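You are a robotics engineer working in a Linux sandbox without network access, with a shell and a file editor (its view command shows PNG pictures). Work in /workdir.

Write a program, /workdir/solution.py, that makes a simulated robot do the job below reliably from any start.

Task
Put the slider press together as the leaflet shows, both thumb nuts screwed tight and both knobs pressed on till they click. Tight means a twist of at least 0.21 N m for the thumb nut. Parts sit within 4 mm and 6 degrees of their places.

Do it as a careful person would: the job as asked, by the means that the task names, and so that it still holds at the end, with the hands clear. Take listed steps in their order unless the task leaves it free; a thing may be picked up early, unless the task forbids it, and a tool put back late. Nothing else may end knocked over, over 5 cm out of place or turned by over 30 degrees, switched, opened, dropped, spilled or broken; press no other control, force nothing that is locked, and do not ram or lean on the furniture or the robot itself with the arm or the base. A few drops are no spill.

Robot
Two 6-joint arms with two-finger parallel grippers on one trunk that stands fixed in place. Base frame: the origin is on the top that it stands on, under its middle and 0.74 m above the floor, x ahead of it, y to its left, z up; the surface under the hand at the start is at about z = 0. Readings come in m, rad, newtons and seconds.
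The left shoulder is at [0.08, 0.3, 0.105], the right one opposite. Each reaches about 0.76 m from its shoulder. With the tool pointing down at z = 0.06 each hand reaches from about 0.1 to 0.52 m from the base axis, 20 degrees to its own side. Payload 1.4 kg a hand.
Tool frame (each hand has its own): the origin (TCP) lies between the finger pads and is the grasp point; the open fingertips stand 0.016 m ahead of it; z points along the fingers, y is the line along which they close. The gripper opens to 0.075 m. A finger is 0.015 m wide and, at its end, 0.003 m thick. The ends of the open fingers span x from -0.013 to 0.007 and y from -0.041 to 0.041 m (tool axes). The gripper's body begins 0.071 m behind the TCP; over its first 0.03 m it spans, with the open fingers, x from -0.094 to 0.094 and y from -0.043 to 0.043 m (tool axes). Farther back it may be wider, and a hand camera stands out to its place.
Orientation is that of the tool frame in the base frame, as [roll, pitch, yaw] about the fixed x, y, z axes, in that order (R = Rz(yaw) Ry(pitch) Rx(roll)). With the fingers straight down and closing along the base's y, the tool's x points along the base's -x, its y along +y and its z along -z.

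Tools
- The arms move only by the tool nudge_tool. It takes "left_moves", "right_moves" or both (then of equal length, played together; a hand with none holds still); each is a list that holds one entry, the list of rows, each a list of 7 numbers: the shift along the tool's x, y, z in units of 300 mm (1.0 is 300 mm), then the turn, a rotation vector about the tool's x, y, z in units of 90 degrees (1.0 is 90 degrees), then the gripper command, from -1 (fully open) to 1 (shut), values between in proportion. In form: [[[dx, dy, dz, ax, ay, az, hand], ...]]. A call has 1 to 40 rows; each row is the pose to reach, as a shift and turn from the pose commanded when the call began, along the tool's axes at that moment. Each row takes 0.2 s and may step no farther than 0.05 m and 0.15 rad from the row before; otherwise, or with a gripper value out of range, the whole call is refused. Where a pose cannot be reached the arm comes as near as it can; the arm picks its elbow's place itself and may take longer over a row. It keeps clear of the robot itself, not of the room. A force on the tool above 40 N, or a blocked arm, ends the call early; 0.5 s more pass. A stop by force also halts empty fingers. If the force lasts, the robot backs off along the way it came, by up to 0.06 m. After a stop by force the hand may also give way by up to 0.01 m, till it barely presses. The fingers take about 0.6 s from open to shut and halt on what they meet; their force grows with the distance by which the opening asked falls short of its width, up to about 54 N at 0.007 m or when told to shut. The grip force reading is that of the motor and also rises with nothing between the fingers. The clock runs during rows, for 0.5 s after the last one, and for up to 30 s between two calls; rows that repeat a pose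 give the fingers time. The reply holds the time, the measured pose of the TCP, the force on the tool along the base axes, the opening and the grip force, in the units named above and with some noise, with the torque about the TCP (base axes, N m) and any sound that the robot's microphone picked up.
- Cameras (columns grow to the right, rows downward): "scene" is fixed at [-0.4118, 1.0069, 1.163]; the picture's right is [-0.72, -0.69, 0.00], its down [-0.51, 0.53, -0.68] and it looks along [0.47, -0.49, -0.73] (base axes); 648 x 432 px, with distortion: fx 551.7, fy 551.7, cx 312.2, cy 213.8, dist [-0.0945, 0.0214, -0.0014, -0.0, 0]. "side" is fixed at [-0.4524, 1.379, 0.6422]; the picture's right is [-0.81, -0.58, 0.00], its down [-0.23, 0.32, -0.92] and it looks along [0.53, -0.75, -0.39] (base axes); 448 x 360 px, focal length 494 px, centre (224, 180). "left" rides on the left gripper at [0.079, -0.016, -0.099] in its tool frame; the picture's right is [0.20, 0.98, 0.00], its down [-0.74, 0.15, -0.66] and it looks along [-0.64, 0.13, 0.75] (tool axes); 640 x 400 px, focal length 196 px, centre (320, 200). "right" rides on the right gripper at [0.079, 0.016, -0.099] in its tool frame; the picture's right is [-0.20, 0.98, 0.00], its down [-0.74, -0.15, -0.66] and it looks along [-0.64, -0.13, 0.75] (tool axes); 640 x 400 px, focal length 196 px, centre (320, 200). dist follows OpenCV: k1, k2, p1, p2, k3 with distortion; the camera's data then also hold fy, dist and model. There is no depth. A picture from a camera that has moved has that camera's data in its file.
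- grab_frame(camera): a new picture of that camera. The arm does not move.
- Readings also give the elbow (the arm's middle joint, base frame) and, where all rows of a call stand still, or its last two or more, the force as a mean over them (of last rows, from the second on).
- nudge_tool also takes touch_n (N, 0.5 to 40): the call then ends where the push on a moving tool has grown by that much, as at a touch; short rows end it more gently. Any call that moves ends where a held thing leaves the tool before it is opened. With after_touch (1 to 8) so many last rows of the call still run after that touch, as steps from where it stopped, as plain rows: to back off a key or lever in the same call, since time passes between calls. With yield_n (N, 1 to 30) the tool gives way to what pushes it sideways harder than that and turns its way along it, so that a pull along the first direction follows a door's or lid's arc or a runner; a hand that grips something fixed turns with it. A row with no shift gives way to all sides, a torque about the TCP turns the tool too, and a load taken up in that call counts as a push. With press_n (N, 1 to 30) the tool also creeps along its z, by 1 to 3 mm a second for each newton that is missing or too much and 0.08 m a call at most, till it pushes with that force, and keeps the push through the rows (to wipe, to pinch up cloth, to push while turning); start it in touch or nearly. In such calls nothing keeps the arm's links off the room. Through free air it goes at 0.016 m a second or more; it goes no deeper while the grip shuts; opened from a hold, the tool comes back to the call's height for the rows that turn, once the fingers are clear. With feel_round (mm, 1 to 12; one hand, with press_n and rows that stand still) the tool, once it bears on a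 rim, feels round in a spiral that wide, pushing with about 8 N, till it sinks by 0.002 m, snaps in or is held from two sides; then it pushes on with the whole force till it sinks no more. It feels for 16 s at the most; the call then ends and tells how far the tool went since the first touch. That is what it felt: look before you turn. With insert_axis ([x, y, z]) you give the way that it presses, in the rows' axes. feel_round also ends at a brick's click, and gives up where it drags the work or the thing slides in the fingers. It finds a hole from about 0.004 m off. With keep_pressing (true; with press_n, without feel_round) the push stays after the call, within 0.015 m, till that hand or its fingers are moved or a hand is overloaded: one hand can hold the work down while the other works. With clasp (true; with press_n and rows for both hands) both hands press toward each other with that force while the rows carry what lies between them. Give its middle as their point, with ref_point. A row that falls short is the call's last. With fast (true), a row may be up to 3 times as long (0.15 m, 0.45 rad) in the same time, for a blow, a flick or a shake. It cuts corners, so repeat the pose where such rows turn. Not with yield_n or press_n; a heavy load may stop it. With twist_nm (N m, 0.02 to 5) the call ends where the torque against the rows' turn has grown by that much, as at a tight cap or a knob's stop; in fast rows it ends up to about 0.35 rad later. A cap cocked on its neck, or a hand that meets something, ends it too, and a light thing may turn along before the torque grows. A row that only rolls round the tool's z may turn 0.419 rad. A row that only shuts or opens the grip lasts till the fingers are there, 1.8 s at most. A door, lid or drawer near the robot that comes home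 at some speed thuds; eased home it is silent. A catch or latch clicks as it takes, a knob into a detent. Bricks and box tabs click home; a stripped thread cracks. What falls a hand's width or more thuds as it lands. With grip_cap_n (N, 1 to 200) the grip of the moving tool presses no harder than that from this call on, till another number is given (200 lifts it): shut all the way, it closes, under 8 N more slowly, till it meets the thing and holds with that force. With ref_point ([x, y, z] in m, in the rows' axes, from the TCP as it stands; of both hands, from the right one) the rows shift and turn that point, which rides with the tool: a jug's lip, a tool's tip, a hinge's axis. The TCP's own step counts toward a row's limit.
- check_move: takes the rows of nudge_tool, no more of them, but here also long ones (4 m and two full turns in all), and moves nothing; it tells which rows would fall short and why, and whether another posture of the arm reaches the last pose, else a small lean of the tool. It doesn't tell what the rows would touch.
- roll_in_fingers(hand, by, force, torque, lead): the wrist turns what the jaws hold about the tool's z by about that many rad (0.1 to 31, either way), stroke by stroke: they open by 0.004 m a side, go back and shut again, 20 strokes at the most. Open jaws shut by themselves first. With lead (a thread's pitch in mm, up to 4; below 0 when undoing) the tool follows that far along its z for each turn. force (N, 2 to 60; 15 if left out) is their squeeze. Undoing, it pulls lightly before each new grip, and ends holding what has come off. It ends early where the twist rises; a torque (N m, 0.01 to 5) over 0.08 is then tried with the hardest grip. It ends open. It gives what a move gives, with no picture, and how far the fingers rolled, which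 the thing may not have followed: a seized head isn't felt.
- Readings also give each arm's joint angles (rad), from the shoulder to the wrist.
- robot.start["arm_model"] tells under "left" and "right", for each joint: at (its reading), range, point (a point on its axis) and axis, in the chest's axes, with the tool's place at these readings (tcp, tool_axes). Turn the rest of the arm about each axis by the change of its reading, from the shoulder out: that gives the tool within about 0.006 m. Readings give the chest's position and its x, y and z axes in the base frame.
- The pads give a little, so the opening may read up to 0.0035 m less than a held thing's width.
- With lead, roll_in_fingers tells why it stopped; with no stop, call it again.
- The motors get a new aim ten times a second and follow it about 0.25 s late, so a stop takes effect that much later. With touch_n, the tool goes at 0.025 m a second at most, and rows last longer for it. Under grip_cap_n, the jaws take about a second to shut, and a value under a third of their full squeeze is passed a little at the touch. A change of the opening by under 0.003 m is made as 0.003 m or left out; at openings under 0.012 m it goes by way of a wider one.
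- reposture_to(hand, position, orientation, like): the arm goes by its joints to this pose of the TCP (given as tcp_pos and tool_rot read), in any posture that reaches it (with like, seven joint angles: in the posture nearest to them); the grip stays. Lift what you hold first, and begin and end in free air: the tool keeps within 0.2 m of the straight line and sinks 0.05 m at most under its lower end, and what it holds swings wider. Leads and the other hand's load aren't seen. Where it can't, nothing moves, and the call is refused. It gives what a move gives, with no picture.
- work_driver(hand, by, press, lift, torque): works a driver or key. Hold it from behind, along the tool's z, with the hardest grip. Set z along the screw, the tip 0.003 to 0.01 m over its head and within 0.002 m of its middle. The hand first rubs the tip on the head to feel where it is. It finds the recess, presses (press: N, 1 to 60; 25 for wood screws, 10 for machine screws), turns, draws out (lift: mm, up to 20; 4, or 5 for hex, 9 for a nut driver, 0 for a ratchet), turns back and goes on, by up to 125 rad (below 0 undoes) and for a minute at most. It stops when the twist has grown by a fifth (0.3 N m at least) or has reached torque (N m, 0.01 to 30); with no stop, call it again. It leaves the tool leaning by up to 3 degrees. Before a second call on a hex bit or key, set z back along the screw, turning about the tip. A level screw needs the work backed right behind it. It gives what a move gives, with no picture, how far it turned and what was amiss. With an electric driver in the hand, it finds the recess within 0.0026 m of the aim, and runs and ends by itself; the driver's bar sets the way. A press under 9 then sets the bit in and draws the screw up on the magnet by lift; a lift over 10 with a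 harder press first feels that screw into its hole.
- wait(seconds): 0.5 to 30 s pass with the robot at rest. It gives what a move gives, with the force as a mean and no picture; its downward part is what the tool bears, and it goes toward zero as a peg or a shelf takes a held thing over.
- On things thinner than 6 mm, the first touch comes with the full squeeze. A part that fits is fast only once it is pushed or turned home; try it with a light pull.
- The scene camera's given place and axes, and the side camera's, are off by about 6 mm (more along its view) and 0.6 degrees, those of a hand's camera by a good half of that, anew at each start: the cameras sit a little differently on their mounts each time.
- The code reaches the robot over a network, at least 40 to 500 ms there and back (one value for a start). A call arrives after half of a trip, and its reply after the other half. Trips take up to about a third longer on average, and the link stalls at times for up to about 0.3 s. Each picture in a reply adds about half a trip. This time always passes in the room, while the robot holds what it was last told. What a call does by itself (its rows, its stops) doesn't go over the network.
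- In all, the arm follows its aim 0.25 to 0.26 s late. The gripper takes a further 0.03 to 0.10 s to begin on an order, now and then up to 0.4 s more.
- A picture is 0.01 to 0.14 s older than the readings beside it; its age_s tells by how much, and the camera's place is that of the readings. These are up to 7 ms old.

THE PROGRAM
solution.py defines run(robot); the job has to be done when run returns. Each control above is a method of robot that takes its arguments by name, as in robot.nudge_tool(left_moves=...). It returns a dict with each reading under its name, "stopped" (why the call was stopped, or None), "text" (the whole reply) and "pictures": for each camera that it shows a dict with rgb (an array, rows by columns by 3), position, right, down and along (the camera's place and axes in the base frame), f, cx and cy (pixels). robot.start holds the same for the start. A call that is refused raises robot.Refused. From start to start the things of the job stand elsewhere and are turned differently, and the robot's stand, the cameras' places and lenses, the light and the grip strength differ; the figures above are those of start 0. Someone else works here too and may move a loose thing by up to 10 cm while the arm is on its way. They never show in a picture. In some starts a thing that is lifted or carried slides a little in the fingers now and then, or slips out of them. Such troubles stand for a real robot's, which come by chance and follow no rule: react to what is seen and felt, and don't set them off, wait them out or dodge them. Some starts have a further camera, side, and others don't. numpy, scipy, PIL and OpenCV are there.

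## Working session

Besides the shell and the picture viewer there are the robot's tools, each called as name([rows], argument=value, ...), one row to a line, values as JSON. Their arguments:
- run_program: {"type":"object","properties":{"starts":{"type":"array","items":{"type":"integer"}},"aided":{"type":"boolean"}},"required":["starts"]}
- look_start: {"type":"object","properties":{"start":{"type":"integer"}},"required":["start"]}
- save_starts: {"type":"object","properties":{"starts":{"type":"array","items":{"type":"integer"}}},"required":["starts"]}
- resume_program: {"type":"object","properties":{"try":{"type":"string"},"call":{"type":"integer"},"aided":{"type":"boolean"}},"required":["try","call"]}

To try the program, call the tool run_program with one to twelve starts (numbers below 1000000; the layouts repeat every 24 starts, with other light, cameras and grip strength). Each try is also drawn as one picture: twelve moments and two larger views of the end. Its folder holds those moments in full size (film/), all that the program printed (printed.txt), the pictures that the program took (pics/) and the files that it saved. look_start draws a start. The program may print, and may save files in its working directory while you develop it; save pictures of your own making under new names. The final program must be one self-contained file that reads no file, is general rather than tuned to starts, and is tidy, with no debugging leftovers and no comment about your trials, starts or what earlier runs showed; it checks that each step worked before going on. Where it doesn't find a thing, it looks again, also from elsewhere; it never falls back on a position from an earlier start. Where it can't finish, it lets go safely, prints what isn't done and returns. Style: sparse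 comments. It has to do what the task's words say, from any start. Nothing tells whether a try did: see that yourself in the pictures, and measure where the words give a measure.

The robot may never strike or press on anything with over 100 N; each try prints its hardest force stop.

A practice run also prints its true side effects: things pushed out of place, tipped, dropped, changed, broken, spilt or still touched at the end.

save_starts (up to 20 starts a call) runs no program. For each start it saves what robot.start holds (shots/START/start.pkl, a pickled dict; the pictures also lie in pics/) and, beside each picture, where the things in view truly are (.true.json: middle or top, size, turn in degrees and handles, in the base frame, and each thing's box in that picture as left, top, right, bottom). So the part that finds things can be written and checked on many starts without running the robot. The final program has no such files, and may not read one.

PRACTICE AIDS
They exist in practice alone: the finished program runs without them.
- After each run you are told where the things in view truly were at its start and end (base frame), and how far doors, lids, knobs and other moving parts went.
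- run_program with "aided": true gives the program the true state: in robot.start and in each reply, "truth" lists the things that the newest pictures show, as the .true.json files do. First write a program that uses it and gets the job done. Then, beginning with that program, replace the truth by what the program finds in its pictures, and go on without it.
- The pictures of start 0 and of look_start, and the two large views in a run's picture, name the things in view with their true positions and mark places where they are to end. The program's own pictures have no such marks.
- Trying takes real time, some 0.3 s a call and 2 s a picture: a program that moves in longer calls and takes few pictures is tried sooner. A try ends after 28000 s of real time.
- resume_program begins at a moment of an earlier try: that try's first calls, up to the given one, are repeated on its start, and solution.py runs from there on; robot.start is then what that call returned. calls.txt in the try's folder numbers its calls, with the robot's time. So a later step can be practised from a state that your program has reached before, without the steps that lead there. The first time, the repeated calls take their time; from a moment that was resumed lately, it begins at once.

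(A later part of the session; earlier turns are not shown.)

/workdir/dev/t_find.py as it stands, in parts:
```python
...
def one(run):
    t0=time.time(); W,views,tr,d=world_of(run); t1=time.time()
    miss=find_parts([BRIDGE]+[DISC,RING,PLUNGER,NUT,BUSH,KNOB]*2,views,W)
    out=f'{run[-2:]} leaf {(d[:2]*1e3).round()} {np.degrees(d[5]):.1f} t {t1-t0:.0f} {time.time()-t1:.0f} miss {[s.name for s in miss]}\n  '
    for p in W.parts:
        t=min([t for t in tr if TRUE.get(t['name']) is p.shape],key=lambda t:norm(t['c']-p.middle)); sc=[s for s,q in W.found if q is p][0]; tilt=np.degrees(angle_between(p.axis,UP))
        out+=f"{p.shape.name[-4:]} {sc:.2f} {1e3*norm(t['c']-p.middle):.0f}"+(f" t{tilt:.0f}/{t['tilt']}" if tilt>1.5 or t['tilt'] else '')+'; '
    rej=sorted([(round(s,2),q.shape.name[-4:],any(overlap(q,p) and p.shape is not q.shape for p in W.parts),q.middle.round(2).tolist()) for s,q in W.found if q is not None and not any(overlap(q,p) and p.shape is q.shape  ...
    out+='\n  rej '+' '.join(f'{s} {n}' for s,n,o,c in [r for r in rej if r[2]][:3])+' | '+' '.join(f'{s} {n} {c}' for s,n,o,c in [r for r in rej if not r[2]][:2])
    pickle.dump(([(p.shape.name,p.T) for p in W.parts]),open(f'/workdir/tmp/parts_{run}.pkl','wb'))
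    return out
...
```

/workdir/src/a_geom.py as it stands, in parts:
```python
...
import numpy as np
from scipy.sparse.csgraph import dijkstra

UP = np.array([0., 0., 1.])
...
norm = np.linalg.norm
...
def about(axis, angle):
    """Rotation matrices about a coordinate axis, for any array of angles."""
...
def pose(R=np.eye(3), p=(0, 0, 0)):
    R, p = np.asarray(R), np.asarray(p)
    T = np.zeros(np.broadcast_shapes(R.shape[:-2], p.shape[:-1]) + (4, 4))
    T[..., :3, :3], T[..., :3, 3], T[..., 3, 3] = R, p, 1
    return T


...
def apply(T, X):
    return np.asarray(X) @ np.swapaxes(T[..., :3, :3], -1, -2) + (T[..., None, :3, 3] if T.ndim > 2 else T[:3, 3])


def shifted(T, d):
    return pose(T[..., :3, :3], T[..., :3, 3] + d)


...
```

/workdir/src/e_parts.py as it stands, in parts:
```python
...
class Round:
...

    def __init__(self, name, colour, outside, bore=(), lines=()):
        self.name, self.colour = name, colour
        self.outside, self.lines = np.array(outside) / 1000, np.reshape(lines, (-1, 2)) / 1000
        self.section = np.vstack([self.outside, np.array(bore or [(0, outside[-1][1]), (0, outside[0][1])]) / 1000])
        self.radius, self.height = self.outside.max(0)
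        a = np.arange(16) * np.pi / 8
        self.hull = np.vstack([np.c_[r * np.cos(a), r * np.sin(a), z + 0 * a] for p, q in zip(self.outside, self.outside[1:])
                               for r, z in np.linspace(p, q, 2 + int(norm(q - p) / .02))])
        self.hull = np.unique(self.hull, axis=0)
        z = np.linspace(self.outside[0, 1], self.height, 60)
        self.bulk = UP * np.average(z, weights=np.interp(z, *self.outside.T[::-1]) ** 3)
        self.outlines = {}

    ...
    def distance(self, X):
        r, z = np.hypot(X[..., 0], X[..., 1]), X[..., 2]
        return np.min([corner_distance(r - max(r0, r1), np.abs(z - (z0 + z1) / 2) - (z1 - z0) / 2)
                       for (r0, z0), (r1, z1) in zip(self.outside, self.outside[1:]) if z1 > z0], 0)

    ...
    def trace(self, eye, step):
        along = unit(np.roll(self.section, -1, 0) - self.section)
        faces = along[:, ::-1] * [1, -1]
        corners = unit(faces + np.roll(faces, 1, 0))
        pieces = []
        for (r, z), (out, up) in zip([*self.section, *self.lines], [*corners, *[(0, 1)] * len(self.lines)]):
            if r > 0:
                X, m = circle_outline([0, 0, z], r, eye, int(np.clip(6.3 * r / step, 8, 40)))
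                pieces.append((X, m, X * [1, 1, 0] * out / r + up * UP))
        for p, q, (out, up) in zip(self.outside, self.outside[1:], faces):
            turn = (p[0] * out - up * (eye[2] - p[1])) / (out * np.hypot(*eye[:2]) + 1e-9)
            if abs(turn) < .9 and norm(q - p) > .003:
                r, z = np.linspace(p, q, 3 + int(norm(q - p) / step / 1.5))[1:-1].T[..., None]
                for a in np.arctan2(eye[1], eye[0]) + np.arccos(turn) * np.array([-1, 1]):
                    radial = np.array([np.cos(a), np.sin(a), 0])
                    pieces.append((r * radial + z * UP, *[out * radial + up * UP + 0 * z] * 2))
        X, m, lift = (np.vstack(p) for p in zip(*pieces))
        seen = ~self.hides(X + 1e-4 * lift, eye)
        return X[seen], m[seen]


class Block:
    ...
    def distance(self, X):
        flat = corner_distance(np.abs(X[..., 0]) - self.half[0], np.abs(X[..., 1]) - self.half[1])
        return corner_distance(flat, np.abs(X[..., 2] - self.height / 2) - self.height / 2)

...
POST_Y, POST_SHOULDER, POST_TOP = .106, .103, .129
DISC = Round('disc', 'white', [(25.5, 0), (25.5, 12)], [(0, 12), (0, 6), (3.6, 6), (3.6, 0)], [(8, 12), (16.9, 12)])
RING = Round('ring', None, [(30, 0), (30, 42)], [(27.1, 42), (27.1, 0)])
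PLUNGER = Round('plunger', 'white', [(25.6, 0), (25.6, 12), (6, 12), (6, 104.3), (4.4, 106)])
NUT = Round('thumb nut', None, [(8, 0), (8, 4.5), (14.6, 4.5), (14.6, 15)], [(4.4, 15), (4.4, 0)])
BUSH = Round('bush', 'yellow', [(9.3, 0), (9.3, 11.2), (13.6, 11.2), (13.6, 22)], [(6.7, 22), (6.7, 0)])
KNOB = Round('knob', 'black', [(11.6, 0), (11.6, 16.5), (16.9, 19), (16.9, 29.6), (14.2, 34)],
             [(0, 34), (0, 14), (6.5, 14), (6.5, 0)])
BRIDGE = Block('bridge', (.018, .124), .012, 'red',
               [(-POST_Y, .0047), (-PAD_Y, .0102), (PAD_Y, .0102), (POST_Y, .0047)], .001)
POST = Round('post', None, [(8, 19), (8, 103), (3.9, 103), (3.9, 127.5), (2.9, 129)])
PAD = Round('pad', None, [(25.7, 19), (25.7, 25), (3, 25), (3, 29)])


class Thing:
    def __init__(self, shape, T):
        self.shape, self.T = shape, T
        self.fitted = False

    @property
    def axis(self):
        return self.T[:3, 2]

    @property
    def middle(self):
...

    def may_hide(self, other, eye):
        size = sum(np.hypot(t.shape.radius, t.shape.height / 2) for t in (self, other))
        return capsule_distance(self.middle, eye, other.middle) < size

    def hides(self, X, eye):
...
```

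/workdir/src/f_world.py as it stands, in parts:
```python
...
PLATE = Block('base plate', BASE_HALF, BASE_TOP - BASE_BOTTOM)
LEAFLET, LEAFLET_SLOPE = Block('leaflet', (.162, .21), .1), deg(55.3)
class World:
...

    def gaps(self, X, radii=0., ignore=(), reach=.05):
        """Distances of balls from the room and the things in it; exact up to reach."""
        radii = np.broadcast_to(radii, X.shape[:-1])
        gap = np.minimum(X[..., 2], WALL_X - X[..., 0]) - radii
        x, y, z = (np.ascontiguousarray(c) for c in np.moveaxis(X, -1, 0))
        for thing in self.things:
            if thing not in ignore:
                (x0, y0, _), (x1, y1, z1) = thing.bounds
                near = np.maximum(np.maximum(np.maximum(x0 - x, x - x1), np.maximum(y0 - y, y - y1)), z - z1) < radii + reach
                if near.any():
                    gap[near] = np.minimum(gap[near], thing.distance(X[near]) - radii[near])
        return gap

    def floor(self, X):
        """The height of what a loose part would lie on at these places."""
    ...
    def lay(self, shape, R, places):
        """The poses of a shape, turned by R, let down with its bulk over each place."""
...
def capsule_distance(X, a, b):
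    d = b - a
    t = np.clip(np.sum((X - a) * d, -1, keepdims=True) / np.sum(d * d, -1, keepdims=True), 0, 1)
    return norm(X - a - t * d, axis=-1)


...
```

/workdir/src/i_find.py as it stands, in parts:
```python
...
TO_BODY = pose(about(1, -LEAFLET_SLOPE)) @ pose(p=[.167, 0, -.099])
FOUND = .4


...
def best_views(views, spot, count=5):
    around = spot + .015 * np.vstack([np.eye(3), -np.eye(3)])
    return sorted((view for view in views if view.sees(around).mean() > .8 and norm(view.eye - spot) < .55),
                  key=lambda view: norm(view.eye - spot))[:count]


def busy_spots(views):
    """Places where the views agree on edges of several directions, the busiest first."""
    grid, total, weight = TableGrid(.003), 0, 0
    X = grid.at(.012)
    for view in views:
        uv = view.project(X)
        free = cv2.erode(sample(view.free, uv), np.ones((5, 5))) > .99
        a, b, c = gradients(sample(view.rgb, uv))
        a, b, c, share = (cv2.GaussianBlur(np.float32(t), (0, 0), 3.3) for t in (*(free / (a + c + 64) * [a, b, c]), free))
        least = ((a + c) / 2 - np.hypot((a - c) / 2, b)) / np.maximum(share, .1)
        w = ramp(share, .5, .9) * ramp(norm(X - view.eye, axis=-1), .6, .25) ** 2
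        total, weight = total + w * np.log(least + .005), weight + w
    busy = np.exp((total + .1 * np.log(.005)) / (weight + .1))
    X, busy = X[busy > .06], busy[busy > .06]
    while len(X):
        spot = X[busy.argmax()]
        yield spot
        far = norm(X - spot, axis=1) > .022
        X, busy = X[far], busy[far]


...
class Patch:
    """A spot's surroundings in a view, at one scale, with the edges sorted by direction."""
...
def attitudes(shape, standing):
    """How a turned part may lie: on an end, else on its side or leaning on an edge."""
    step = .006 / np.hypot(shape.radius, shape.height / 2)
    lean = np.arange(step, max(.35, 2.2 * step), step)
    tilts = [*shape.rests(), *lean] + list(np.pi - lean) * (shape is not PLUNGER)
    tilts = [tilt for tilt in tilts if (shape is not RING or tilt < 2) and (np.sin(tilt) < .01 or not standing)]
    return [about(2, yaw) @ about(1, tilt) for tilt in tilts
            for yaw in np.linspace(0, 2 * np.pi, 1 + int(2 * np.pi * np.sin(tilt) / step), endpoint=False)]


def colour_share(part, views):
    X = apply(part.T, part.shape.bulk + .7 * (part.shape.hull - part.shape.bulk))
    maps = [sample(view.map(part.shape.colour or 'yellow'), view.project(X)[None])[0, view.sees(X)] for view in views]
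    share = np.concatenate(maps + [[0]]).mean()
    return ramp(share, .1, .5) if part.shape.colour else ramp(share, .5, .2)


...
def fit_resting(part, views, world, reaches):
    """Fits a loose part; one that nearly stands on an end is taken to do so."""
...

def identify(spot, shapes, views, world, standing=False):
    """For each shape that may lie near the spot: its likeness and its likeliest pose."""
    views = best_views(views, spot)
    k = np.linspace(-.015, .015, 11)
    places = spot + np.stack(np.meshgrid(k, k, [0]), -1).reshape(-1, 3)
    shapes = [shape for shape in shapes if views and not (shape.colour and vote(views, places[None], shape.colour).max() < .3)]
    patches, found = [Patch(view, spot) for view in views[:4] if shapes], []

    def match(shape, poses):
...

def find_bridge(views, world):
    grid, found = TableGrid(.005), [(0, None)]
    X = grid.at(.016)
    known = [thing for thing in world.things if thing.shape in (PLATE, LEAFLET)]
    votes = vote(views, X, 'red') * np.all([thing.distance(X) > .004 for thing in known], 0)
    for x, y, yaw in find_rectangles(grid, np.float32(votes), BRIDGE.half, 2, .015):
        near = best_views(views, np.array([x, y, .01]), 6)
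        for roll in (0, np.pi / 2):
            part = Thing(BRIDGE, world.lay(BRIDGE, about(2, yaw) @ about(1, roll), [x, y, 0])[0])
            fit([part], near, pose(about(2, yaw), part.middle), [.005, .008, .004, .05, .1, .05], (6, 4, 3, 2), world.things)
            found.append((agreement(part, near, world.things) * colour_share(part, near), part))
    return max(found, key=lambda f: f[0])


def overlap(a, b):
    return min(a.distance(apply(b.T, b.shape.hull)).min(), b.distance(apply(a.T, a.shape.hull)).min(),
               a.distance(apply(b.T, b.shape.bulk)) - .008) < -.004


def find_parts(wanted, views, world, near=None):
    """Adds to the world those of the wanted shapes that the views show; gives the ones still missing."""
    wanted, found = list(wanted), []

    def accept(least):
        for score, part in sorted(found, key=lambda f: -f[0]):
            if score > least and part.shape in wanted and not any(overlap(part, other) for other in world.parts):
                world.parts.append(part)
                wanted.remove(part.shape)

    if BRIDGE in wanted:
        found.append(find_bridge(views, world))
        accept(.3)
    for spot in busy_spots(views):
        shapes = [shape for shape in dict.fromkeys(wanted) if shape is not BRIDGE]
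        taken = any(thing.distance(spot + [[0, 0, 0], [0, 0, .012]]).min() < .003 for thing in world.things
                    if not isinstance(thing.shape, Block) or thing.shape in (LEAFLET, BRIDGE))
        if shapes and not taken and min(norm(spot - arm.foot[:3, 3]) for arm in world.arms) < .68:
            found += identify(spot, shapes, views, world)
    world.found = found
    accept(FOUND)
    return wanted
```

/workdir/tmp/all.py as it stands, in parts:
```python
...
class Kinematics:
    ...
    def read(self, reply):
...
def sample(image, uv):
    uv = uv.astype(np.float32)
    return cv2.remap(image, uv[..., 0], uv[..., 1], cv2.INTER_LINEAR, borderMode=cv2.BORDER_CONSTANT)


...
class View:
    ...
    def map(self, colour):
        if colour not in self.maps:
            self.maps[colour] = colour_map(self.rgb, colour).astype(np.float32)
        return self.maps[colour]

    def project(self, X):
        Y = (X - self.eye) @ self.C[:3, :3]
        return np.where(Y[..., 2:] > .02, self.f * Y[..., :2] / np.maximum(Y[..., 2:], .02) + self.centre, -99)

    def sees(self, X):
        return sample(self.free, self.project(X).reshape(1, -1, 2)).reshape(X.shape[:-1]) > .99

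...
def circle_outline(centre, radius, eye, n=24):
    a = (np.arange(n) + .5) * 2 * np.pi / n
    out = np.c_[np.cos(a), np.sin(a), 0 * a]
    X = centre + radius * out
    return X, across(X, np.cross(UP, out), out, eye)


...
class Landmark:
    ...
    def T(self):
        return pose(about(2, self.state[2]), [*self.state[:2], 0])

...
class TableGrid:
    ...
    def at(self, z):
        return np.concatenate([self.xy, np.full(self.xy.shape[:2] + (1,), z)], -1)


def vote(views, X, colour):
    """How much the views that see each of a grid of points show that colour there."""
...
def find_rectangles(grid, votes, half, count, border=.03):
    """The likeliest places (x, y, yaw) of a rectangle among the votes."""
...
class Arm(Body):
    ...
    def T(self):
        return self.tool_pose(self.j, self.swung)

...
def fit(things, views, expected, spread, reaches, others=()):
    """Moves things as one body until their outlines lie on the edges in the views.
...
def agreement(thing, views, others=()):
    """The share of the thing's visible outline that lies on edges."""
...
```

```bash
cd /workdir; python3 - <<'E'
s=open('src/e_parts.py').read()
s=s.replace("outside, bore=(), lines=()):","outside, bore=()):").replace("        self.outside, self.lines = np.array(outside) / 1000, np.reshape(lines, (-1, 2)) / 1000\n","        self.outside = np.array(outside) / 1000\n")
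s=s.replace("zip([*self.section, *self.lines], [*corners, *[(0, 1)] * len(self.lines)])","zip(self.section, corners)")
s=s.replace(", [(0, 12), (0, 6), (3.6, 6), (3.6, 0)], [(8, 12), (16.9, 12)])",")")
open('src/e_parts.py','w').write(s)
s=open('src/a_geom.py').read()
s=s.replace("from scipy.sparse","from scipy.optimize import linear_sum_assignment\nfrom scipy.sparse")
open('src/a_geom.py','w').write(s)
s=open('src/i_find.py').read()
s=s.replace("FOUND = .4\n","FOUND = .6\nGROOVES = .008, .0169\n")
s=s.replace("def busy_spots(views):","def busy_spots(views, least):").replace("""        least = ((a + c)""","""        minor = ((a + c)""").replace("np.log(least + .005)","np.log(minor + .005)").replace("X[busy > .06], busy[busy > .06]","X[busy > least], busy[busy > least]")
s=s.replace("""    tilts = [tilt for tilt in tilts if (shape is not RING or tilt < 2) and""","""    tilts = [tilt for tilt in tilts if (shape not in (RING, DISC) or tilt < 2) and""")
a=s.index('def identify'); b=s.index('def find_bridge')
s=s[:a]+'''def flipped(part):
    return part.T @ pose(about(0, np.pi), part.shape.height * UP)


def grooved(disc, views):
    """How much the disc's faces show grooves on its top and the pin's hole below, not the other way round."""
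    total = 0
    for view in views:
        on_top = (view.eye - disc.middle) @ disc.axis > 0

        def shade(radius):
            X = apply(disc.T, circle_outline(on_top * DISC.height * UP, radius, UP)[0])
            return np.log(sample(view.rgb, view.project(X)[None])[0].sum(1) + 1), view.sees(X)

        def darker(radius, *beside):
            shades, seen = zip(*map(shade, (radius, *beside)))
            seen = np.all(seen, 0)
            return np.mean((np.mean(shades[1:], 0) - shades[0])[seen]) if seen.sum() > 8 else 0

        signs = sum(darker(r, r - .002, r + .002) for r in GROOVES) - .3 * darker(.002, .0055)
        total += signs * (view.eye - disc.middle) @ disc.axis / norm(view.eye - disc.middle) ** 3
    return total


def identify(spot, shapes, views, world, standing=False):
    """For each shape that may lie near the spot: its likeness and its likeliest pose."""
    views = best_views(views, spot)
    k = np.linspace(-.015, .015, 11)
    places = spot + np.stack(np.meshgrid(k, k, [0]), -1).reshape(-1, 3)
    shapes = [shape for shape in shapes if views and not (shape.colour and vote(views, places[None], shape.colour).max() < .3)]
    patches, found = [Patch(view, spot) for view in views[:4] if shapes], []

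    def match(shape, poses):
        edges, length = sum(patch.match(shape, poses) for patch in patches)
        return edges / (length + .08 * len(patches))

    def likeness(part):
        return colour_share(part, views) * (1.9 * match(part.shape, part.T[None])[0] + .5 * agreement(part, views, world.things))

    for shape in shapes:
        trials, chosen = [], []
        level = not np.ptp(world.floor(spot + (places - spot) * (1 + shape.radius / .015)))
        for R in attitudes(shape, standing):
            poses = shifted(world.lay(shape, R, spot)[0], places - spot) if level else world.lay(shape, R, places)
            score = match(shape, poses)
            trials.append((score.max(), Thing(shape, poses[score.argmax()])))
        trials.sort(key=lambda trial: -trial[0])
        for score, part in trials:
            if score > max(.1, .6 * trials[0][0]) and len(chosen) < 5 and all(part.axis @ c.axis < .93 for c in chosen):
                chosen.append(part)
        for part in chosen:
            fit_resting(part, views, world, (3, 2, 2))
            if shape is DISC and grooved(part, views) < 0:
                part.T = flipped(part)
        chosen = [(likeness(part), part) for part in chosen if not any(overlap(part, thing) for thing in world.things)]
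        found += sorted(chosen, key=lambda f: -f[0])[:1]
    return found


'''+s[b:]
a=s.index('def find_bridge')
s=s[:a]+'''def find_bridge(views, world):
    grid, found = TableGrid(.005), []
    X = grid.at(.016)
    known = [thing for thing in world.things if thing.shape in (PLATE, LEAFLET)]
    votes = vote(views, X, 'red') * np.all([thing.distance(X) > .004 for thing in known], 0)
    for x, y, yaw in find_rectangles(grid, np.float32(votes), BRIDGE.half, 2, .015):
        near = best_views(views, np.array([x, y, .01]), 6)
        for roll in (0, np.pi / 2):
            part = Thing(BRIDGE, world.lay(BRIDGE, about(2, yaw) @ about(1, roll), [x, y, 0])[0])
            fit([part], near, pose(about(2, yaw), part.middle), [.005, .008, .004, .05, .1, .05], (6, 4, 3, 2), world.things)
            found.append((1.4 * agreement(part, near, world.things) * colour_share(part, near), part))
    return found


def overlap(a, b):
    if norm(a.middle - b.middle) > a.size + b.size:
        return False
    return min(a.distance(apply(b.T, b.shape.hull)).min(), b.distance(apply(a.T, a.shape.hull)).min(),
               a.distance(b.centre) - .006, b.distance(a.centre) - .006) < -.0045


def share_out(found, wanted):
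    """The likeliest parts, at most one in a place and one for each wanted shape."""
    places = []
    for score, part in sorted(found, key=lambda f: -f[0]):
        place = next((place for place in places if overlap(place[0][1], part)), None)
        if score > FOUND and place is None:
            places.append([(score, part)])
        elif score > FOUND:
            place.append((score, part))
    best = [[next((f for f in place if f[1].shape is shape), (0, None)) for shape in wanted] for place in places]
    scores = np.reshape([[f[0] for f in row] for row in best], (len(places), len(wanted)))
    return [best[i][k] for i, k in zip(*linear_sum_assignment(scores, maximize=True)) if scores[i, k]]


def find_parts(views, world):
    """Adds to the world those missing parts that the views show."""
    if BRIDGE in world.missing():
        world.parts += [part for _, part in share_out(find_bridge(views, world), [BRIDGE])]
    for standing, least in ((True, .09), (False, .09), (False, .05)):
        wanted, found = [shape for shape in world.missing() if shape is not BRIDGE], []
        solid = [thing for thing in world.things if isinstance(thing.shape, Round) or thing.shape in (LEAFLET, BRIDGE)]
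        for spot in busy_spots(views, least) if wanted else ():
            in_reach = min(norm(spot - arm.foot[:3, 3]) for arm in world.arms) < .67
            if in_reach and min(thing.distance(spot + [[0, 0, 0], [0, 0, .012]]).min() for thing in solid) > .003:
                found += identify(spot, dict.fromkeys(wanted), views, world, standing)
        for score, part in share_out(found, wanted):
            score, part = max([(score + .02, part)] + identify(part.centre, [part.shape], views, world), key=lambda f: f[0])
            part.score = score
            world.parts.append(part)
'''
open('src/i_find.py','w').write(s)
s=open('src/e_parts.py').read()
s=s.replace('''    def may_hide(self, other, eye):
        size = sum(np.hypot(t.shape.radius, t.shape.height / 2) for t in (self, other))
        return capsule_distance(self.middle, eye, other.middle) < size
''','''    def may_hide(self, other, eye):
        return capsule_distance(self.middle, eye, other.middle) < self.size + other.size
''').replace("        self.fitted = False\n","        self.size = np.hypot(shape.radius, shape.height / 2)\n        self.fitted = False\n")
s=s.replace("\n\nclass Thing:","KIT = [DISC, DISC, RING, RING, PLUNGER, PLUNGER, BRIDGE, NUT, NUT, BUSH, BUSH, KNOB, KNOB]\n\n\nclass Thing:").replace("(3, 29)])\nKIT","(3, 29)])\nKIT")
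open('src/e_parts.py','w').write(s)
s=open('src/f_world.py').read()
s=s.replace('''    def gaps(self''','''    def missing(self):
        shapes = list(KIT)
        for part in self.parts:
            shapes.remove(part.shape)
        return shapes

    def gaps(self''')
open('src/f_world.py','w').write(s)
s=open('dev/t_find.py').read()
s=s.replace("miss=find_parts([BRIDGE]+[DISC,RING,PLUNGER,NUT,BUSH,KNOB]*2,views,W)","find_parts(views,W); miss=W.missing()").replace("sc=[s for s,q in W.found if q is p][0]","sc=getattr(p,'score',0)")
a=s.index("    rej=sorted"); b=s.index("    pickle.dump")
s=s[:a]+s[b:]
s=s.replace("""        out+=f"{p.shape.name[-4:]} {sc:.2f} {1e3*norm(t['c']-p.middle):.0f}"+(f" t{tilt:.0f}/{t['tilt']}" if tilt>1.5 or t['tilt'] else '')+'; '""","""        e=1e3*norm(t['c']-p.middle)
        if 0<sc<.85 or e>2.5 or abs(tilt-t['tilt'])>2.5: out+=f"{p.shape.name[-4:]} {sc:.2f} {e:.0f}"+(f" t{tilt:.0f}/{t['tilt']}" if tilt>1.5 or t['tilt'] else '')+'; '""").replace("miss]}\\n  '","miss]} '")
open('dev/t_find.py','w').write(s)
E
cd dev; time OMP_NUM_THREADS=1 python3 t_find.py
```

```text
48 leaf [1. 1.] -0.6 t 0 40 miss [] idge 0.00 3;  nut 0.86 2 t7/0; knob 0.66 3 t172/180; 
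50 leaf [1. 4.] -2.3 t 0 51 miss [] knob 0.73 0 t125/122; 
51 leaf [ 1. -1.] 0.8 t 0 23 miss [] bush 0.75 2 t69/71; 
55 leaf [ 1. -1.] 0.1 t 0 125 miss ['plunger'] disc 1.16 596 t180/0; 
57 leaf [1. 2.] -0.8 t 0 23 miss [] ring 0.96 1 t13/9; bush 0.82 1 t180/180; 
61 leaf [1. 1.] -0.7 t 0 21 miss [] nger 0.85 1; knob 0.90 3; nger 0.68 2; knob 0.84 1;  nut 0.78 1 t30/33; 
62 leaf [1. 2.] -1.5 t 0 20 miss [] 
64 leaf [ 2. -0.] 0.4 t 0 38 miss []  nut 0.84 1; knob 0.93 9 t59/0; knob 0.78 1 t73/74; 
65 leaf [ 2. -0.] 0.4 t 0 72 miss []  nut 0.77 1 t41/44; knob 0.76 2 t73/74; 
66 leaf [1. 1.] -0.3 t 0 23 miss []  nut 0.78 1; disc 0.62 1278; 
69 leaf [ 2. -1.] 0.5 t 0 51 miss [] bush 0.89 1 t175/180;  nut 0.85 624 t92/42; 
71 leaf [0. 0.] -0.3 t 0 25 miss [] 
20 leaf [ 1. -0.] 0.5 t 0 46 miss []  nut 0.92 811 t95/0; 
11 leaf [ 1. -2.] 1.0 t 0 24 miss []  nut 0.91 1 t4/0;  nut 0.83 1; 
real	4m57.826s
user	9m41.361s
sys	0m0.713s
```

```bash
cd /workdir; wc -l src/*.py dev/*.py; cat src/a_geom.py src/b_arm.py src/c_vision.py
```

```text
   162 src/a_geom.py
   134 src/b_arm.py
   141 src/c_vision.py
   159 src/d_calib.py
   155 src/e_parts.py
   159 src/f_world.py
    94 src/g_motion.py
    50 src/h_fit.py
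   236 src/i_find.py
    60 src/j_plan.py
    84 src/m_job.py
    32 dev/armfit.py
    48 dev/ba.py
     4 dev/build.py
    71 dev/core0.py
    19 dev/crops.py
    79 dev/dbg.py
    20 dev/e1.py
    11 dev/e10.py
    32 dev/e11.py
    40 dev/e12.py
     5 dev/e13.py
    31 dev/e2.py
    38 dev/e3.py
    40 dev/e4.py
    16 dev/e5.py
    45 dev/e6.py
    36 dev/e6a.py
     9 dev/e7.py
    32 dev/e8.py
    32 dev/e9.py
    78 dev/lib.py
    12 dev/mont.py
    11 dev/t1.py
     4 dev/t2.py
    37 dev/t_cal.py
    21 dev/t_carve.py
    21 dev/t_dims.py
     9 dev/t_f0.py
    26 dev/t_f1.py
    49 dev/t_f2.py
    19 dev/t_feat.py
    25 dev/t_find.py
    45 dev/t_geo.py
    17 dev/t_kin.py
    27 dev/t_leaf.py
    56 dev/t_prof.py
    48 dev/v0.py
  2579 total
"""Assembles the slider press: discs, rings, plungers, bridge, thumb nuts, bushes, knobs.

Units are m and rad. The hand cameras first survey the table and calibrate both arms against
the press base and the boards; every part is then found, gripped, measured in the fingers,
fitted and checked by camera.
"""
import copy

import cv2
import numpy as np
from scipy.optimize import linear_sum_assignment
from scipy.sparse.csgraph import dijkstra

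UP = np.array([0., 0., 1.])
deg = np.radians
norm = np.linalg.norm


# ---------------------------------------------------------------- geometry

def unit(v):
    return v / (norm(v, axis=-1, keepdims=True) + 1e-12)


def rot(v):
    return cv2.Rodrigues(np.asarray(v, float))[0]


def rotvec(R):
    w = np.array([R[2, 1] - R[1, 2], R[0, 2] - R[2, 0], R[1, 0] - R[0, 1]]) / 2
    s, c = norm(w), (np.trace(R) - 1) / 2
    if s < 1e-6:
        return w if c > 0 else cv2.Rodrigues(np.ascontiguousarray(R))[0].ravel()
    return w * np.arctan2(s, c) / s


def about(axis, angle):
    """Rotation matrices about a coordinate axis, for any array of angles."""
    angle = np.asarray(angle, float)
    R = np.zeros(angle.shape + (3, 3))
    a, b = (axis + 1) % 3, (axis + 2) % 3
    R[..., axis, axis] = 1
    R[..., a, a] = R[..., b, b] = np.cos(angle)
    R[..., b, a] = np.sin(angle)
    R[..., a, b] = -np.sin(angle)
    return R


def pose(R=np.eye(3), p=(0, 0, 0)):
    R, p = np.asarray(R), np.asarray(p)
    T = np.zeros(np.broadcast_shapes(R.shape[:-2], p.shape[:-1]) + (4, 4))
    T[..., :3, :3], T[..., :3, 3], T[..., 3, 3] = R, p, 1
    return T


def inv(T):
    R = np.swapaxes(T[..., :3, :3], -1, -2)
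    return pose(R, -(R @ T[..., :3, 3:])[..., 0])


def apply(T, X):
    return np.asarray(X) @ np.swapaxes(T[..., :3, :3], -1, -2) + (T[..., None, :3, 3] if T.ndim > 2 else T[:3, 3])


def shifted(T, d):
    return pose(T[..., :3, :3], T[..., :3, 3] + d)


def moved(T, x):
    """T shifted by x[:3] and turned about its own origin by x[3:], both along the base axes."""
    return pose(rot(x[3:6]) @ T[:3, :3], T[:3, 3] + x[:3])


def motion(A, B):
    """The x for which moved(A, x) is B."""
    return np.r_[B[:3, 3] - A[:3, 3], rotvec(B[:3, :3] @ A[:3, :3].T)]


def turn_onto(a, b):
    w = np.cross(a, b)
    if norm(w) < 1e-9:
        return np.eye(3) if a @ b > 0 else rot(np.pi * unit(np.cross(a, [1, .1, .2])))
    return rot(unit(w) * np.arctan2(norm(w), a @ b))


def angle_between(a, b):
    return np.arctan2(norm(np.cross(a, b), axis=-1), np.sum(a * b, axis=-1))


def wrap(a):
    return (a + np.pi) % (2 * np.pi) - np.pi


DOWN = np.diag([-1., 1., -1.])


def tool(yaw, pitch=0., roll=0.):
    """Tool orientation: fingers down, then leaning towards yaw by pitch, then rolled."""
    return about(2, yaw) @ about(1, -np.asarray(pitch)) @ DOWN @ about(2, roll)


# ---------------------------------------------------------------- kinematics
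# Joints here: swing, shoulder, elbow, wrist pitch, wrist lean, roll; the same for both arms.

SHOULDER = np.array([.02, 0, .105])
UPPER_ARM, FOREARM, FOREARM_BEND, WRIST = .264, .252, .2405, .074
HAND = np.array([.044, 0, .1664])


def chain(j):
    """Tool pose, joint points and joint axes in the frame of the arm's foot."""
    j = np.asarray(j)
    swing = about(2, j[..., 0])
    out, side = swing[..., 0], swing[..., 1]

    def link(length, angle):
        return length * (np.sin(angle)[..., None] * out + np.cos(angle)[..., None] * UP)

    pitch = j[..., 1] + j[..., 2] + j[..., 3]
    shoulder = swing @ SHOULDER
    elbow = shoulder + link(UPPER_ARM, j[..., 1])
    wrist = elbow + link(FOREARM, j[..., 1] + j[..., 2] - FOREARM_BEND)
    hub = wrist + link(WRIST, pitch)
    pitched = swing @ about(1, pitch - np.pi)
    leaned = pitched @ about(0, j[..., 4])
    R = leaned @ about(2, j[..., 5]) @ DOWN
    points = np.stack([0 * out, shoulder, elbow, wrist, hub, hub], -2)
    axes = np.stack([swing[..., 2], side, side, side, pitched[..., 0], leaned[..., 2]], -2)
    return pose(R, hub + R @ HAND), points, axes


def joints_for(T):
    """Joint angles for tool poses in the frame of the arm's foot; nan where out of reach."""
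    R = T[..., :3, :3]
    hub = T[..., :3, 3] - R @ HAND
    swing = np.arctan2(hub[..., 1], hub[..., 0])
    M = about(2, -swing) @ R @ DOWN
    tip = np.arctan2(M[..., 0, 2], M[..., 2, 2])
    lean = -np.arcsin(np.clip(M[..., 1, 2], -1, 1))
    roll = np.arctan2(M[..., 1, 0], M[..., 1, 1])
    pitch = tip + np.pi
    r = np.hypot(hub[..., 0], hub[..., 1]) - SHOULDER[0] - WRIST * np.sin(pitch)
    z = hub[..., 2] - SHOULDER[2] - WRIST * np.cos(pitch)
    c = (r * r + z * z - UPPER_ARM ** 2 - FOREARM ** 2) / (2 * UPPER_ARM * FOREARM)
    bend = np.where(np.abs(c) < 1, np.arccos(np.clip(c, -1, 1)), np.nan)
    shoulder = np.arctan2(r, z) - np.arctan2(FOREARM * np.sin(bend), UPPER_ARM + FOREARM * np.cos(bend))
    elbow = bend + FOREARM_BEND
    return np.stack([swing, shoulder, elbow, pitch - shoulder - elbow, lean, roll], -1)


def jacobian(points, axes, p):
    return np.concatenate([np.cross(axes, p[..., None, :] - points), axes], -1).swapaxes(-1, -2)


def gravity_torque(j):
    T, P, A = chain(j)
    hand = T[..., :3, 3] + T[..., :3, :3] @ [-.035, 0, -.08]
    middles = [(P[..., k, :] + P[..., k + 1, :]) / 2 for k in (1, 2, 3, 4)] + [hand]
    torque = np.zeros(np.shape(j))
    for k, (mass, c) in enumerate(zip((1.4, 1., .45, .4, .8), middles), 2):
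        torque[..., :k] += np.sum(A * np.cross(c[..., None, :] - P, -9.81 * mass * UP), -1)[..., :k]
    return torque


# ---------------------------------------------------------------- arms

class Trouble(Exception):
    """A step did not work."""


class Lost(Trouble):
    """A part is no longer where it was thought to be."""

    def __init__(self, part, why):
        super().__init__(f'a {part.shape.name} {why}')
        self.part = part


# What separates the true arm from its readings: foot pose, joint zeros, sag per N m,
# play (swing, lean, roll) and the camera's seat, each with its expected spread.
FOOT, ZERO, SAG, PLAY, SEAT = slice(0, 6), slice(6, 12), slice(12, 16), slice(16, 19), slice(19, 25)
SPREAD = np.r_[[.008] * 3, [.02] * 3, [.03] * 6, .002, .004, .01, .02, [.002, .003, .004], [.0004] * 3, [.008] * 3]

# A finger in slices: z, far edge (x) and thickness; its near edge is at FINGER_FRONT.
FINGER = np.array([[.016, -.004, .0025], [-.009, -.025, .0068], [-.04, -.055, .0188], [-.053, -.094, .025],
                   [-.072, -.094, .025]])
FINGER_FRONT, OPEN = .007, .075


def on_finger(X, side, width):
    return X * [1, side, 1] + [0, side * width / 2, 0]


def cover_finger():
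    balls, z = [], .0147
    while z > -.068:
        back, r = (np.interp(-z, -FINGER[:, 0], c) for c in (FINGER[:, 1], FINGER[:, 2] / 2))
        count = 2 + int((FINGER_FRONT - back - 2 * r) / max(.007, 1.8 * r))
        balls += [(x, r, z, r) for x in np.linspace(back + r, FINGER_FRONT - r, count)]
        z -= max(.006, 1.5 * r)
    return np.array(balls + [(x, y, z, .006) for x in (-.092, .005) for y, z in ((.002, -.055), (.023, -.055), (.023, -.07))])


FINGER_BALLS = cover_finger()
PALM_BALLS = np.array([(x, y, -.076, .017) for x in (-.082, -.056, -.03, -.004) for y in (-.03, 0, .03)]
                      + [(-.082, y, -.097, .017) for y in (-.03, 0, .03)]
                      + [(x, y, z, .007) for x, z in ((-.091, -.073), (-.091, -.104), (.005, -.085)) for y in (-.04, .04)]
                      + [(-.044, 0, -.12, .036), (-.044, 0, -.166, .042)]
                      + [(.085, -.016, -.108, .023), (.05, -.01, -.122, .018), (.015, 0, -.122, .018)])


class Kinematics:
    def __init__(self, start, name):
        self.name, self.side = name, 1 if name == 'left' else -1
        model = start['arm_model'][name]
        self.foot = pose(p=[model['point'][0][0], model['point'][0][1], 0])
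        ends = np.array([self.own_joints(q) for q in np.array(model['range']).T])
        self.low, self.high = ends.min(0), ends.max(0)
        self.error = np.zeros(len(SPREAD))
        self.swung = 0.
        self.j = None
        self.read(start)
        picture = start['pictures'][name]
        U, _, V = np.linalg.svd(np.array([picture['right'], picture['down'], picture['along']]).T)
        self.camera_seat = inv(self.reading) @ pose(U @ V, picture['position'])

    def own_joints(self, q):
        return np.array([-self.side * q[0], q[1], q[3], q[4], self.side * (q[5] - np.pi / 2), self.side * q[6]])

    def read(self, reply):
        roll, pitch, yaw = reply[self.name + '_tool_rot']
        self.reading = pose(about(2, yaw) @ about(1, pitch) @ about(0, roll), reply[self.name + '_tcp_pos'])
        j = self.own_joints(reply[self.name + '_joint angles'])
        T, points, axes = chain(j)
        weight = np.array([5., 5, 5, 1, 1, 1])
        J = jacobian(points, axes, T[:3, 3]) * weight[:, None]
        j = j + np.linalg.solve(J.T @ J + np.eye(6), J.T @ (weight * motion(self.foot @ T, self.reading)))
        if self.j is not None:
            self.swung = np.clip(self.swung + (j[0] - self.j[0]) / .004, -1, 1)
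        self.j = j
        self.width = reply[self.name + '_grip_width']

    @staticmethod
    def slack(j, swung=0.):
        """How each joint answers to its zero, sag and play."""
        torque = gravity_torque(j)
        M = np.zeros(np.shape(j) + (13,))
        M[..., range(6), range(6)] = 1
        M[..., range(1, 5), range(6, 10)] = torque[..., 1:5] - [5, 6, 1, 0]
        M[..., 0, 10] = swung
        M[..., [4, 5], [11, 12]] = np.tanh(torque[..., 4:] / .04)
        return M

    def true_foot(self):
        return moved(self.foot, self.error[FOOT])

    def true_joints(self, j, swung=0.):
        return j + self.slack(j, swung) @ self.error[6:19]

    def tool_pose(self, j, swung=0.):
        return self.true_foot() @ chain(self.true_joints(j, swung))[0]

    def joints(self, T):
        """The readings at which the tool truly stands at T; nan where it cannot."""
        true = joints_for(inv(self.true_foot()) @ T)
        j = true - self.error[ZERO]
        for _ in range(2):
            j = j + true - self.true_joints(j)
        return j

    def spare(self, j):
        """Distance from the nearest joint limit or from the stretched elbow."""
        low = np.maximum(self.low, [-9, -9, FOREARM_BEND + .25, -9, -9, -9])
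        return np.nan_to_num(np.minimum(j - low, self.high - j).min(-1), nan=-1.)

    def camera_in_tool(self):
        return moved(np.eye(4), self.error[SEAT]) @ self.camera_seat

    def camera_pose(self, j, swung):
        """The camera's true pose, and its derivative by the arm's errors."""
        slack, foot = self.slack(j, swung), self.true_foot()
        T, points, axes = chain(j + slack @ self.error[6:19])
        T = foot @ T
        C = T @ self.camera_in_tool()
        J = np.zeros((6, len(SPREAD)))
        J[:, FOOT] = np.eye(6)
        J[:3, 3:6] = np.cross(np.eye(3), C[:3, 3] - foot[:3, 3]).T
        J[:, 6:19] = jacobian(apply(foot, points), axes @ foot[:3, :3].T, C[:3, 3]) @ slack
        J[:, SEAT] = np.kron(np.eye(2), T[:3, :3])
        J[:3, 22:] = np.cross(T[:3, :3].T, C[:3, 3] - T[:3, 3]).T
        return C, J

    def hand_balls(self, width):
        """Balls (x, y, z, radius) that cover the hand, in the tool frame."""
        fingers = [np.c_[on_finger(FINGER_BALLS[:, :3], side, width), FINGER_BALLS[:, 3]] for side in (-1, 1)]
        return np.vstack(fingers + [PALM_BALLS * [1, self.side, 1, 1]])


# ---------------------------------------------------------------- pictures

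def sample(image, uv):
    uv = uv.astype(np.float32)
    return cv2.remap(image, uv[..., 0], uv[..., 1], cv2.INTER_LINEAR, borderMode=cv2.BORDER_CONSTANT)


def ramp(x, a, b):
    return np.clip((x - a) / (b - a), 0, 1)


def colour_map(rgb, colour):
    r, g, b = np.moveaxis(rgb, -1, 0)
    if colour == 'red':
        return ramp((r - np.maximum(g, b)) / (r + 20), .2, .45)
    if colour == 'blue':
        return ramp((b - r) / (b + 20), .2, .4)
    if colour == 'yellow':
        return ramp((np.minimum(r, 1.4 * g) - b) / (r + 20), .3, .55) * ramp(g / (r + 1), .4, .55)
    if colour == 'white':
        return ramp(rgb.min(-1), 70, 110) * ramp(rgb.min(-1) / (rgb.max(-1) + 1), .55, .7)
    if colour == 'black':
        return ramp(rgb.max(-1), 125, 85) * ramp(rgb.max(-1) - rgb.min(-1), 45, 25)


class View:
    """A picture from a hand camera, with the camera's pose in the base frame."""

    def __init__(self, arm, picture):
        self.arm, self.j, self.swung, self.width = arm, arm.j.copy(), arm.swung, arm.width
        self.raw = np.asarray(picture['rgb'])
        self.f, self.centre = picture['f'], np.array([picture['cx'], picture['cy']]) - .5
        self.rgb = cv2.GaussianBlur(self.raw.astype(np.float32), (0, 0), .7)
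        self.maps = {}
        self.deviation = np.zeros(6)
        self.update()
        self.mask_hand()

    def mask_hand(self):
        own, hand = self.from_tool(), np.zeros(self.raw.shape[:2], np.uint8)
        slices = [[(x, y, z) for x in (max(back, -.065), FINGER_FRONT) for y in (0, thick)] for z, back, thick in FINGER]
        solids = [on_finger(np.vstack(pair), side, self.width) for pair in zip(slices, slices[1:]) for side in (-1, 1)]
        solids.append(np.array([(x, y, z) for x, z in ((-.094, -.076), (.01, -.058), (.01, -.11)) for y in (-.043, .043)]))
        for X in solids:
            cv2.fillConvexPoly(hand, cv2.convexHull(np.round(own.project(X) * 8).astype(np.int32)), 1, shift=3)
        hand[[0, -1]] = hand[:, [0, -1]] = 1
        self.free = 1 - cv2.dilate(hand, np.ones((3, 3))).astype(np.float32)

    def from_tool(self):
        """The same picture with the camera's pose in the tool frame."""
        own = copy.copy(self)
        own.C = self.arm.camera_in_tool()
        return own

    @property
    def eye(self):
        return self.C[:3, 3]

    def update(self):
        C, self.by_error = self.arm.camera_pose(self.j, self.swung)
        self.C = moved(C, self.deviation)

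    def map(self, colour):
        if colour not in self.maps:
            self.maps[colour] = colour_map(self.rgb, colour).astype(np.float32)
        return self.maps[colour]

    def project(self, X):
        Y = (X - self.eye) @ self.C[:3, :3]
        return np.where(Y[..., 2:] > .02, self.f * Y[..., :2] / np.maximum(Y[..., 2:], .02) + self.centre, -99)

    def sees(self, X):
        return sample(self.free, self.project(X).reshape(1, -1, 2)).reshape(X.shape[:-1]) > .99

    def rays(self, uv):
        return np.concatenate([(uv - self.centre) / self.f, np.ones(uv.shape[:-1] + (1,))], -1) @ self.C[:3, :3].T

    def find_edges(self, X, outward, reach, colour=None, inside=True):
        """Looks across a predicted outline for its edge; gives offsets, strengths and picture normals."""
        uv, n = self.project(X), unit((outward @ self.C[:3, :3])[:, :2])
        s = np.arange(-reach - 3, reach + 3.01, .5)
        grid = uv[:, None] + n[:, None] * s[:, None]
        rgb, free = sample(self.rgb, grid), sample(self.free, grid)
        slope = norm(rgb[:, 7:-5] - rgb[:, 5:-7], axis=2)
        valid = (free[:, :-12] > .99) & (free[:, 12:] > .99)
        seen = valid[:, valid.shape[1] // 2].copy()
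        if colour:
            m = sample(self.map(colour), grid)
            m = m if inside else 1 - m
            valid &= np.minimum(m[:, :-12], m[:, 2:-10]) - np.maximum(m[:, 12:], m[:, 10:-2]) > .4
        valid[:, 1:-1] &= (slope[:, 1:-1] >= slope[:, :-2]) & (slope[:, 1:-1] >= slope[:, 2:])
        valid[:, [0, -1]] = False
        s = s[6:-6]
        best = np.argmax(valid * slope * np.exp(-.5 * (s / reach) ** 2), 1)
        i, k = np.arange(len(X)), np.clip(best, 1, len(s) - 2)
        a, b, c = slope[i, k - 1], slope[i, k], slope[i, k + 1]
        offset = s[k] + .25 * np.clip((a - c) / np.minimum(a - 2 * b + c, -1e-6), -1, 1)
        return uv + n * offset[:, None], n, b * valid[i, best], seen

    def misfit(self, X, uv, n):
        """Distances of projected points from their edges, and the derivative by each point."""
        Y = (X - self.eye) @ self.C[:3, :3]
        z = np.maximum(Y[:, 2:], .02)
        r = np.sum((self.f * Y[:, :2] / z + self.centre - uv) * n, 1)
        return r, self.f / z * np.c_[n, -np.sum(n * Y[:, :2] / z, 1)] @ self.C[:3, :3].T


def by_motion(gradient, X, origin):
    return np.c_[gradient, np.cross(X - origin, gradient)]


# ---------------------------------------------------------------- outlines
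# An outline is a set of points on a thing's visible edges, with the direction across each edge.

def across(X, tangent, outward, eye):
    m = unit(np.cross(X - eye, tangent))
    return m * np.sign(np.sum(m * outward, -1, keepdims=True))


def slab_outline(half, z0, z1, rounding, eye, step):
    corners = np.array([[1, -1], [1, 1], [-1, 1], [-1, -1]]) * (np.array(half) - rounding)
    points, normals = [], []
    for a, b in zip(corners, np.roll(corners, -1, 0)):
        t = np.r_[unit(b - a), 0]
        out = np.cross(t, UP)
        facing = (eye[:2] - a) @ out[:2] > 0
        s = np.linspace(.04, .96, max(2, round(norm(b - a) / step)))[:, None]
        X = np.c_[a + (b - a) * s, np.full(len(s), z0 + rounding if facing else z1 - rounding)]
        m = across(X, t, out + (-UP if facing else UP), eye)
        points.append(X + rounding * m)
        normals.append(m)
    return np.vstack(points), np.vstack(normals)


def circle_outline(centre, radius, eye, n=24):
    a = (np.arange(n) + .5) * 2 * np.pi / n
    out = np.c_[np.cos(a), np.sin(a), 0 * a]
    X = centre + radius * out
    return X, across(X, np.cross(UP, out), out, eye)
```

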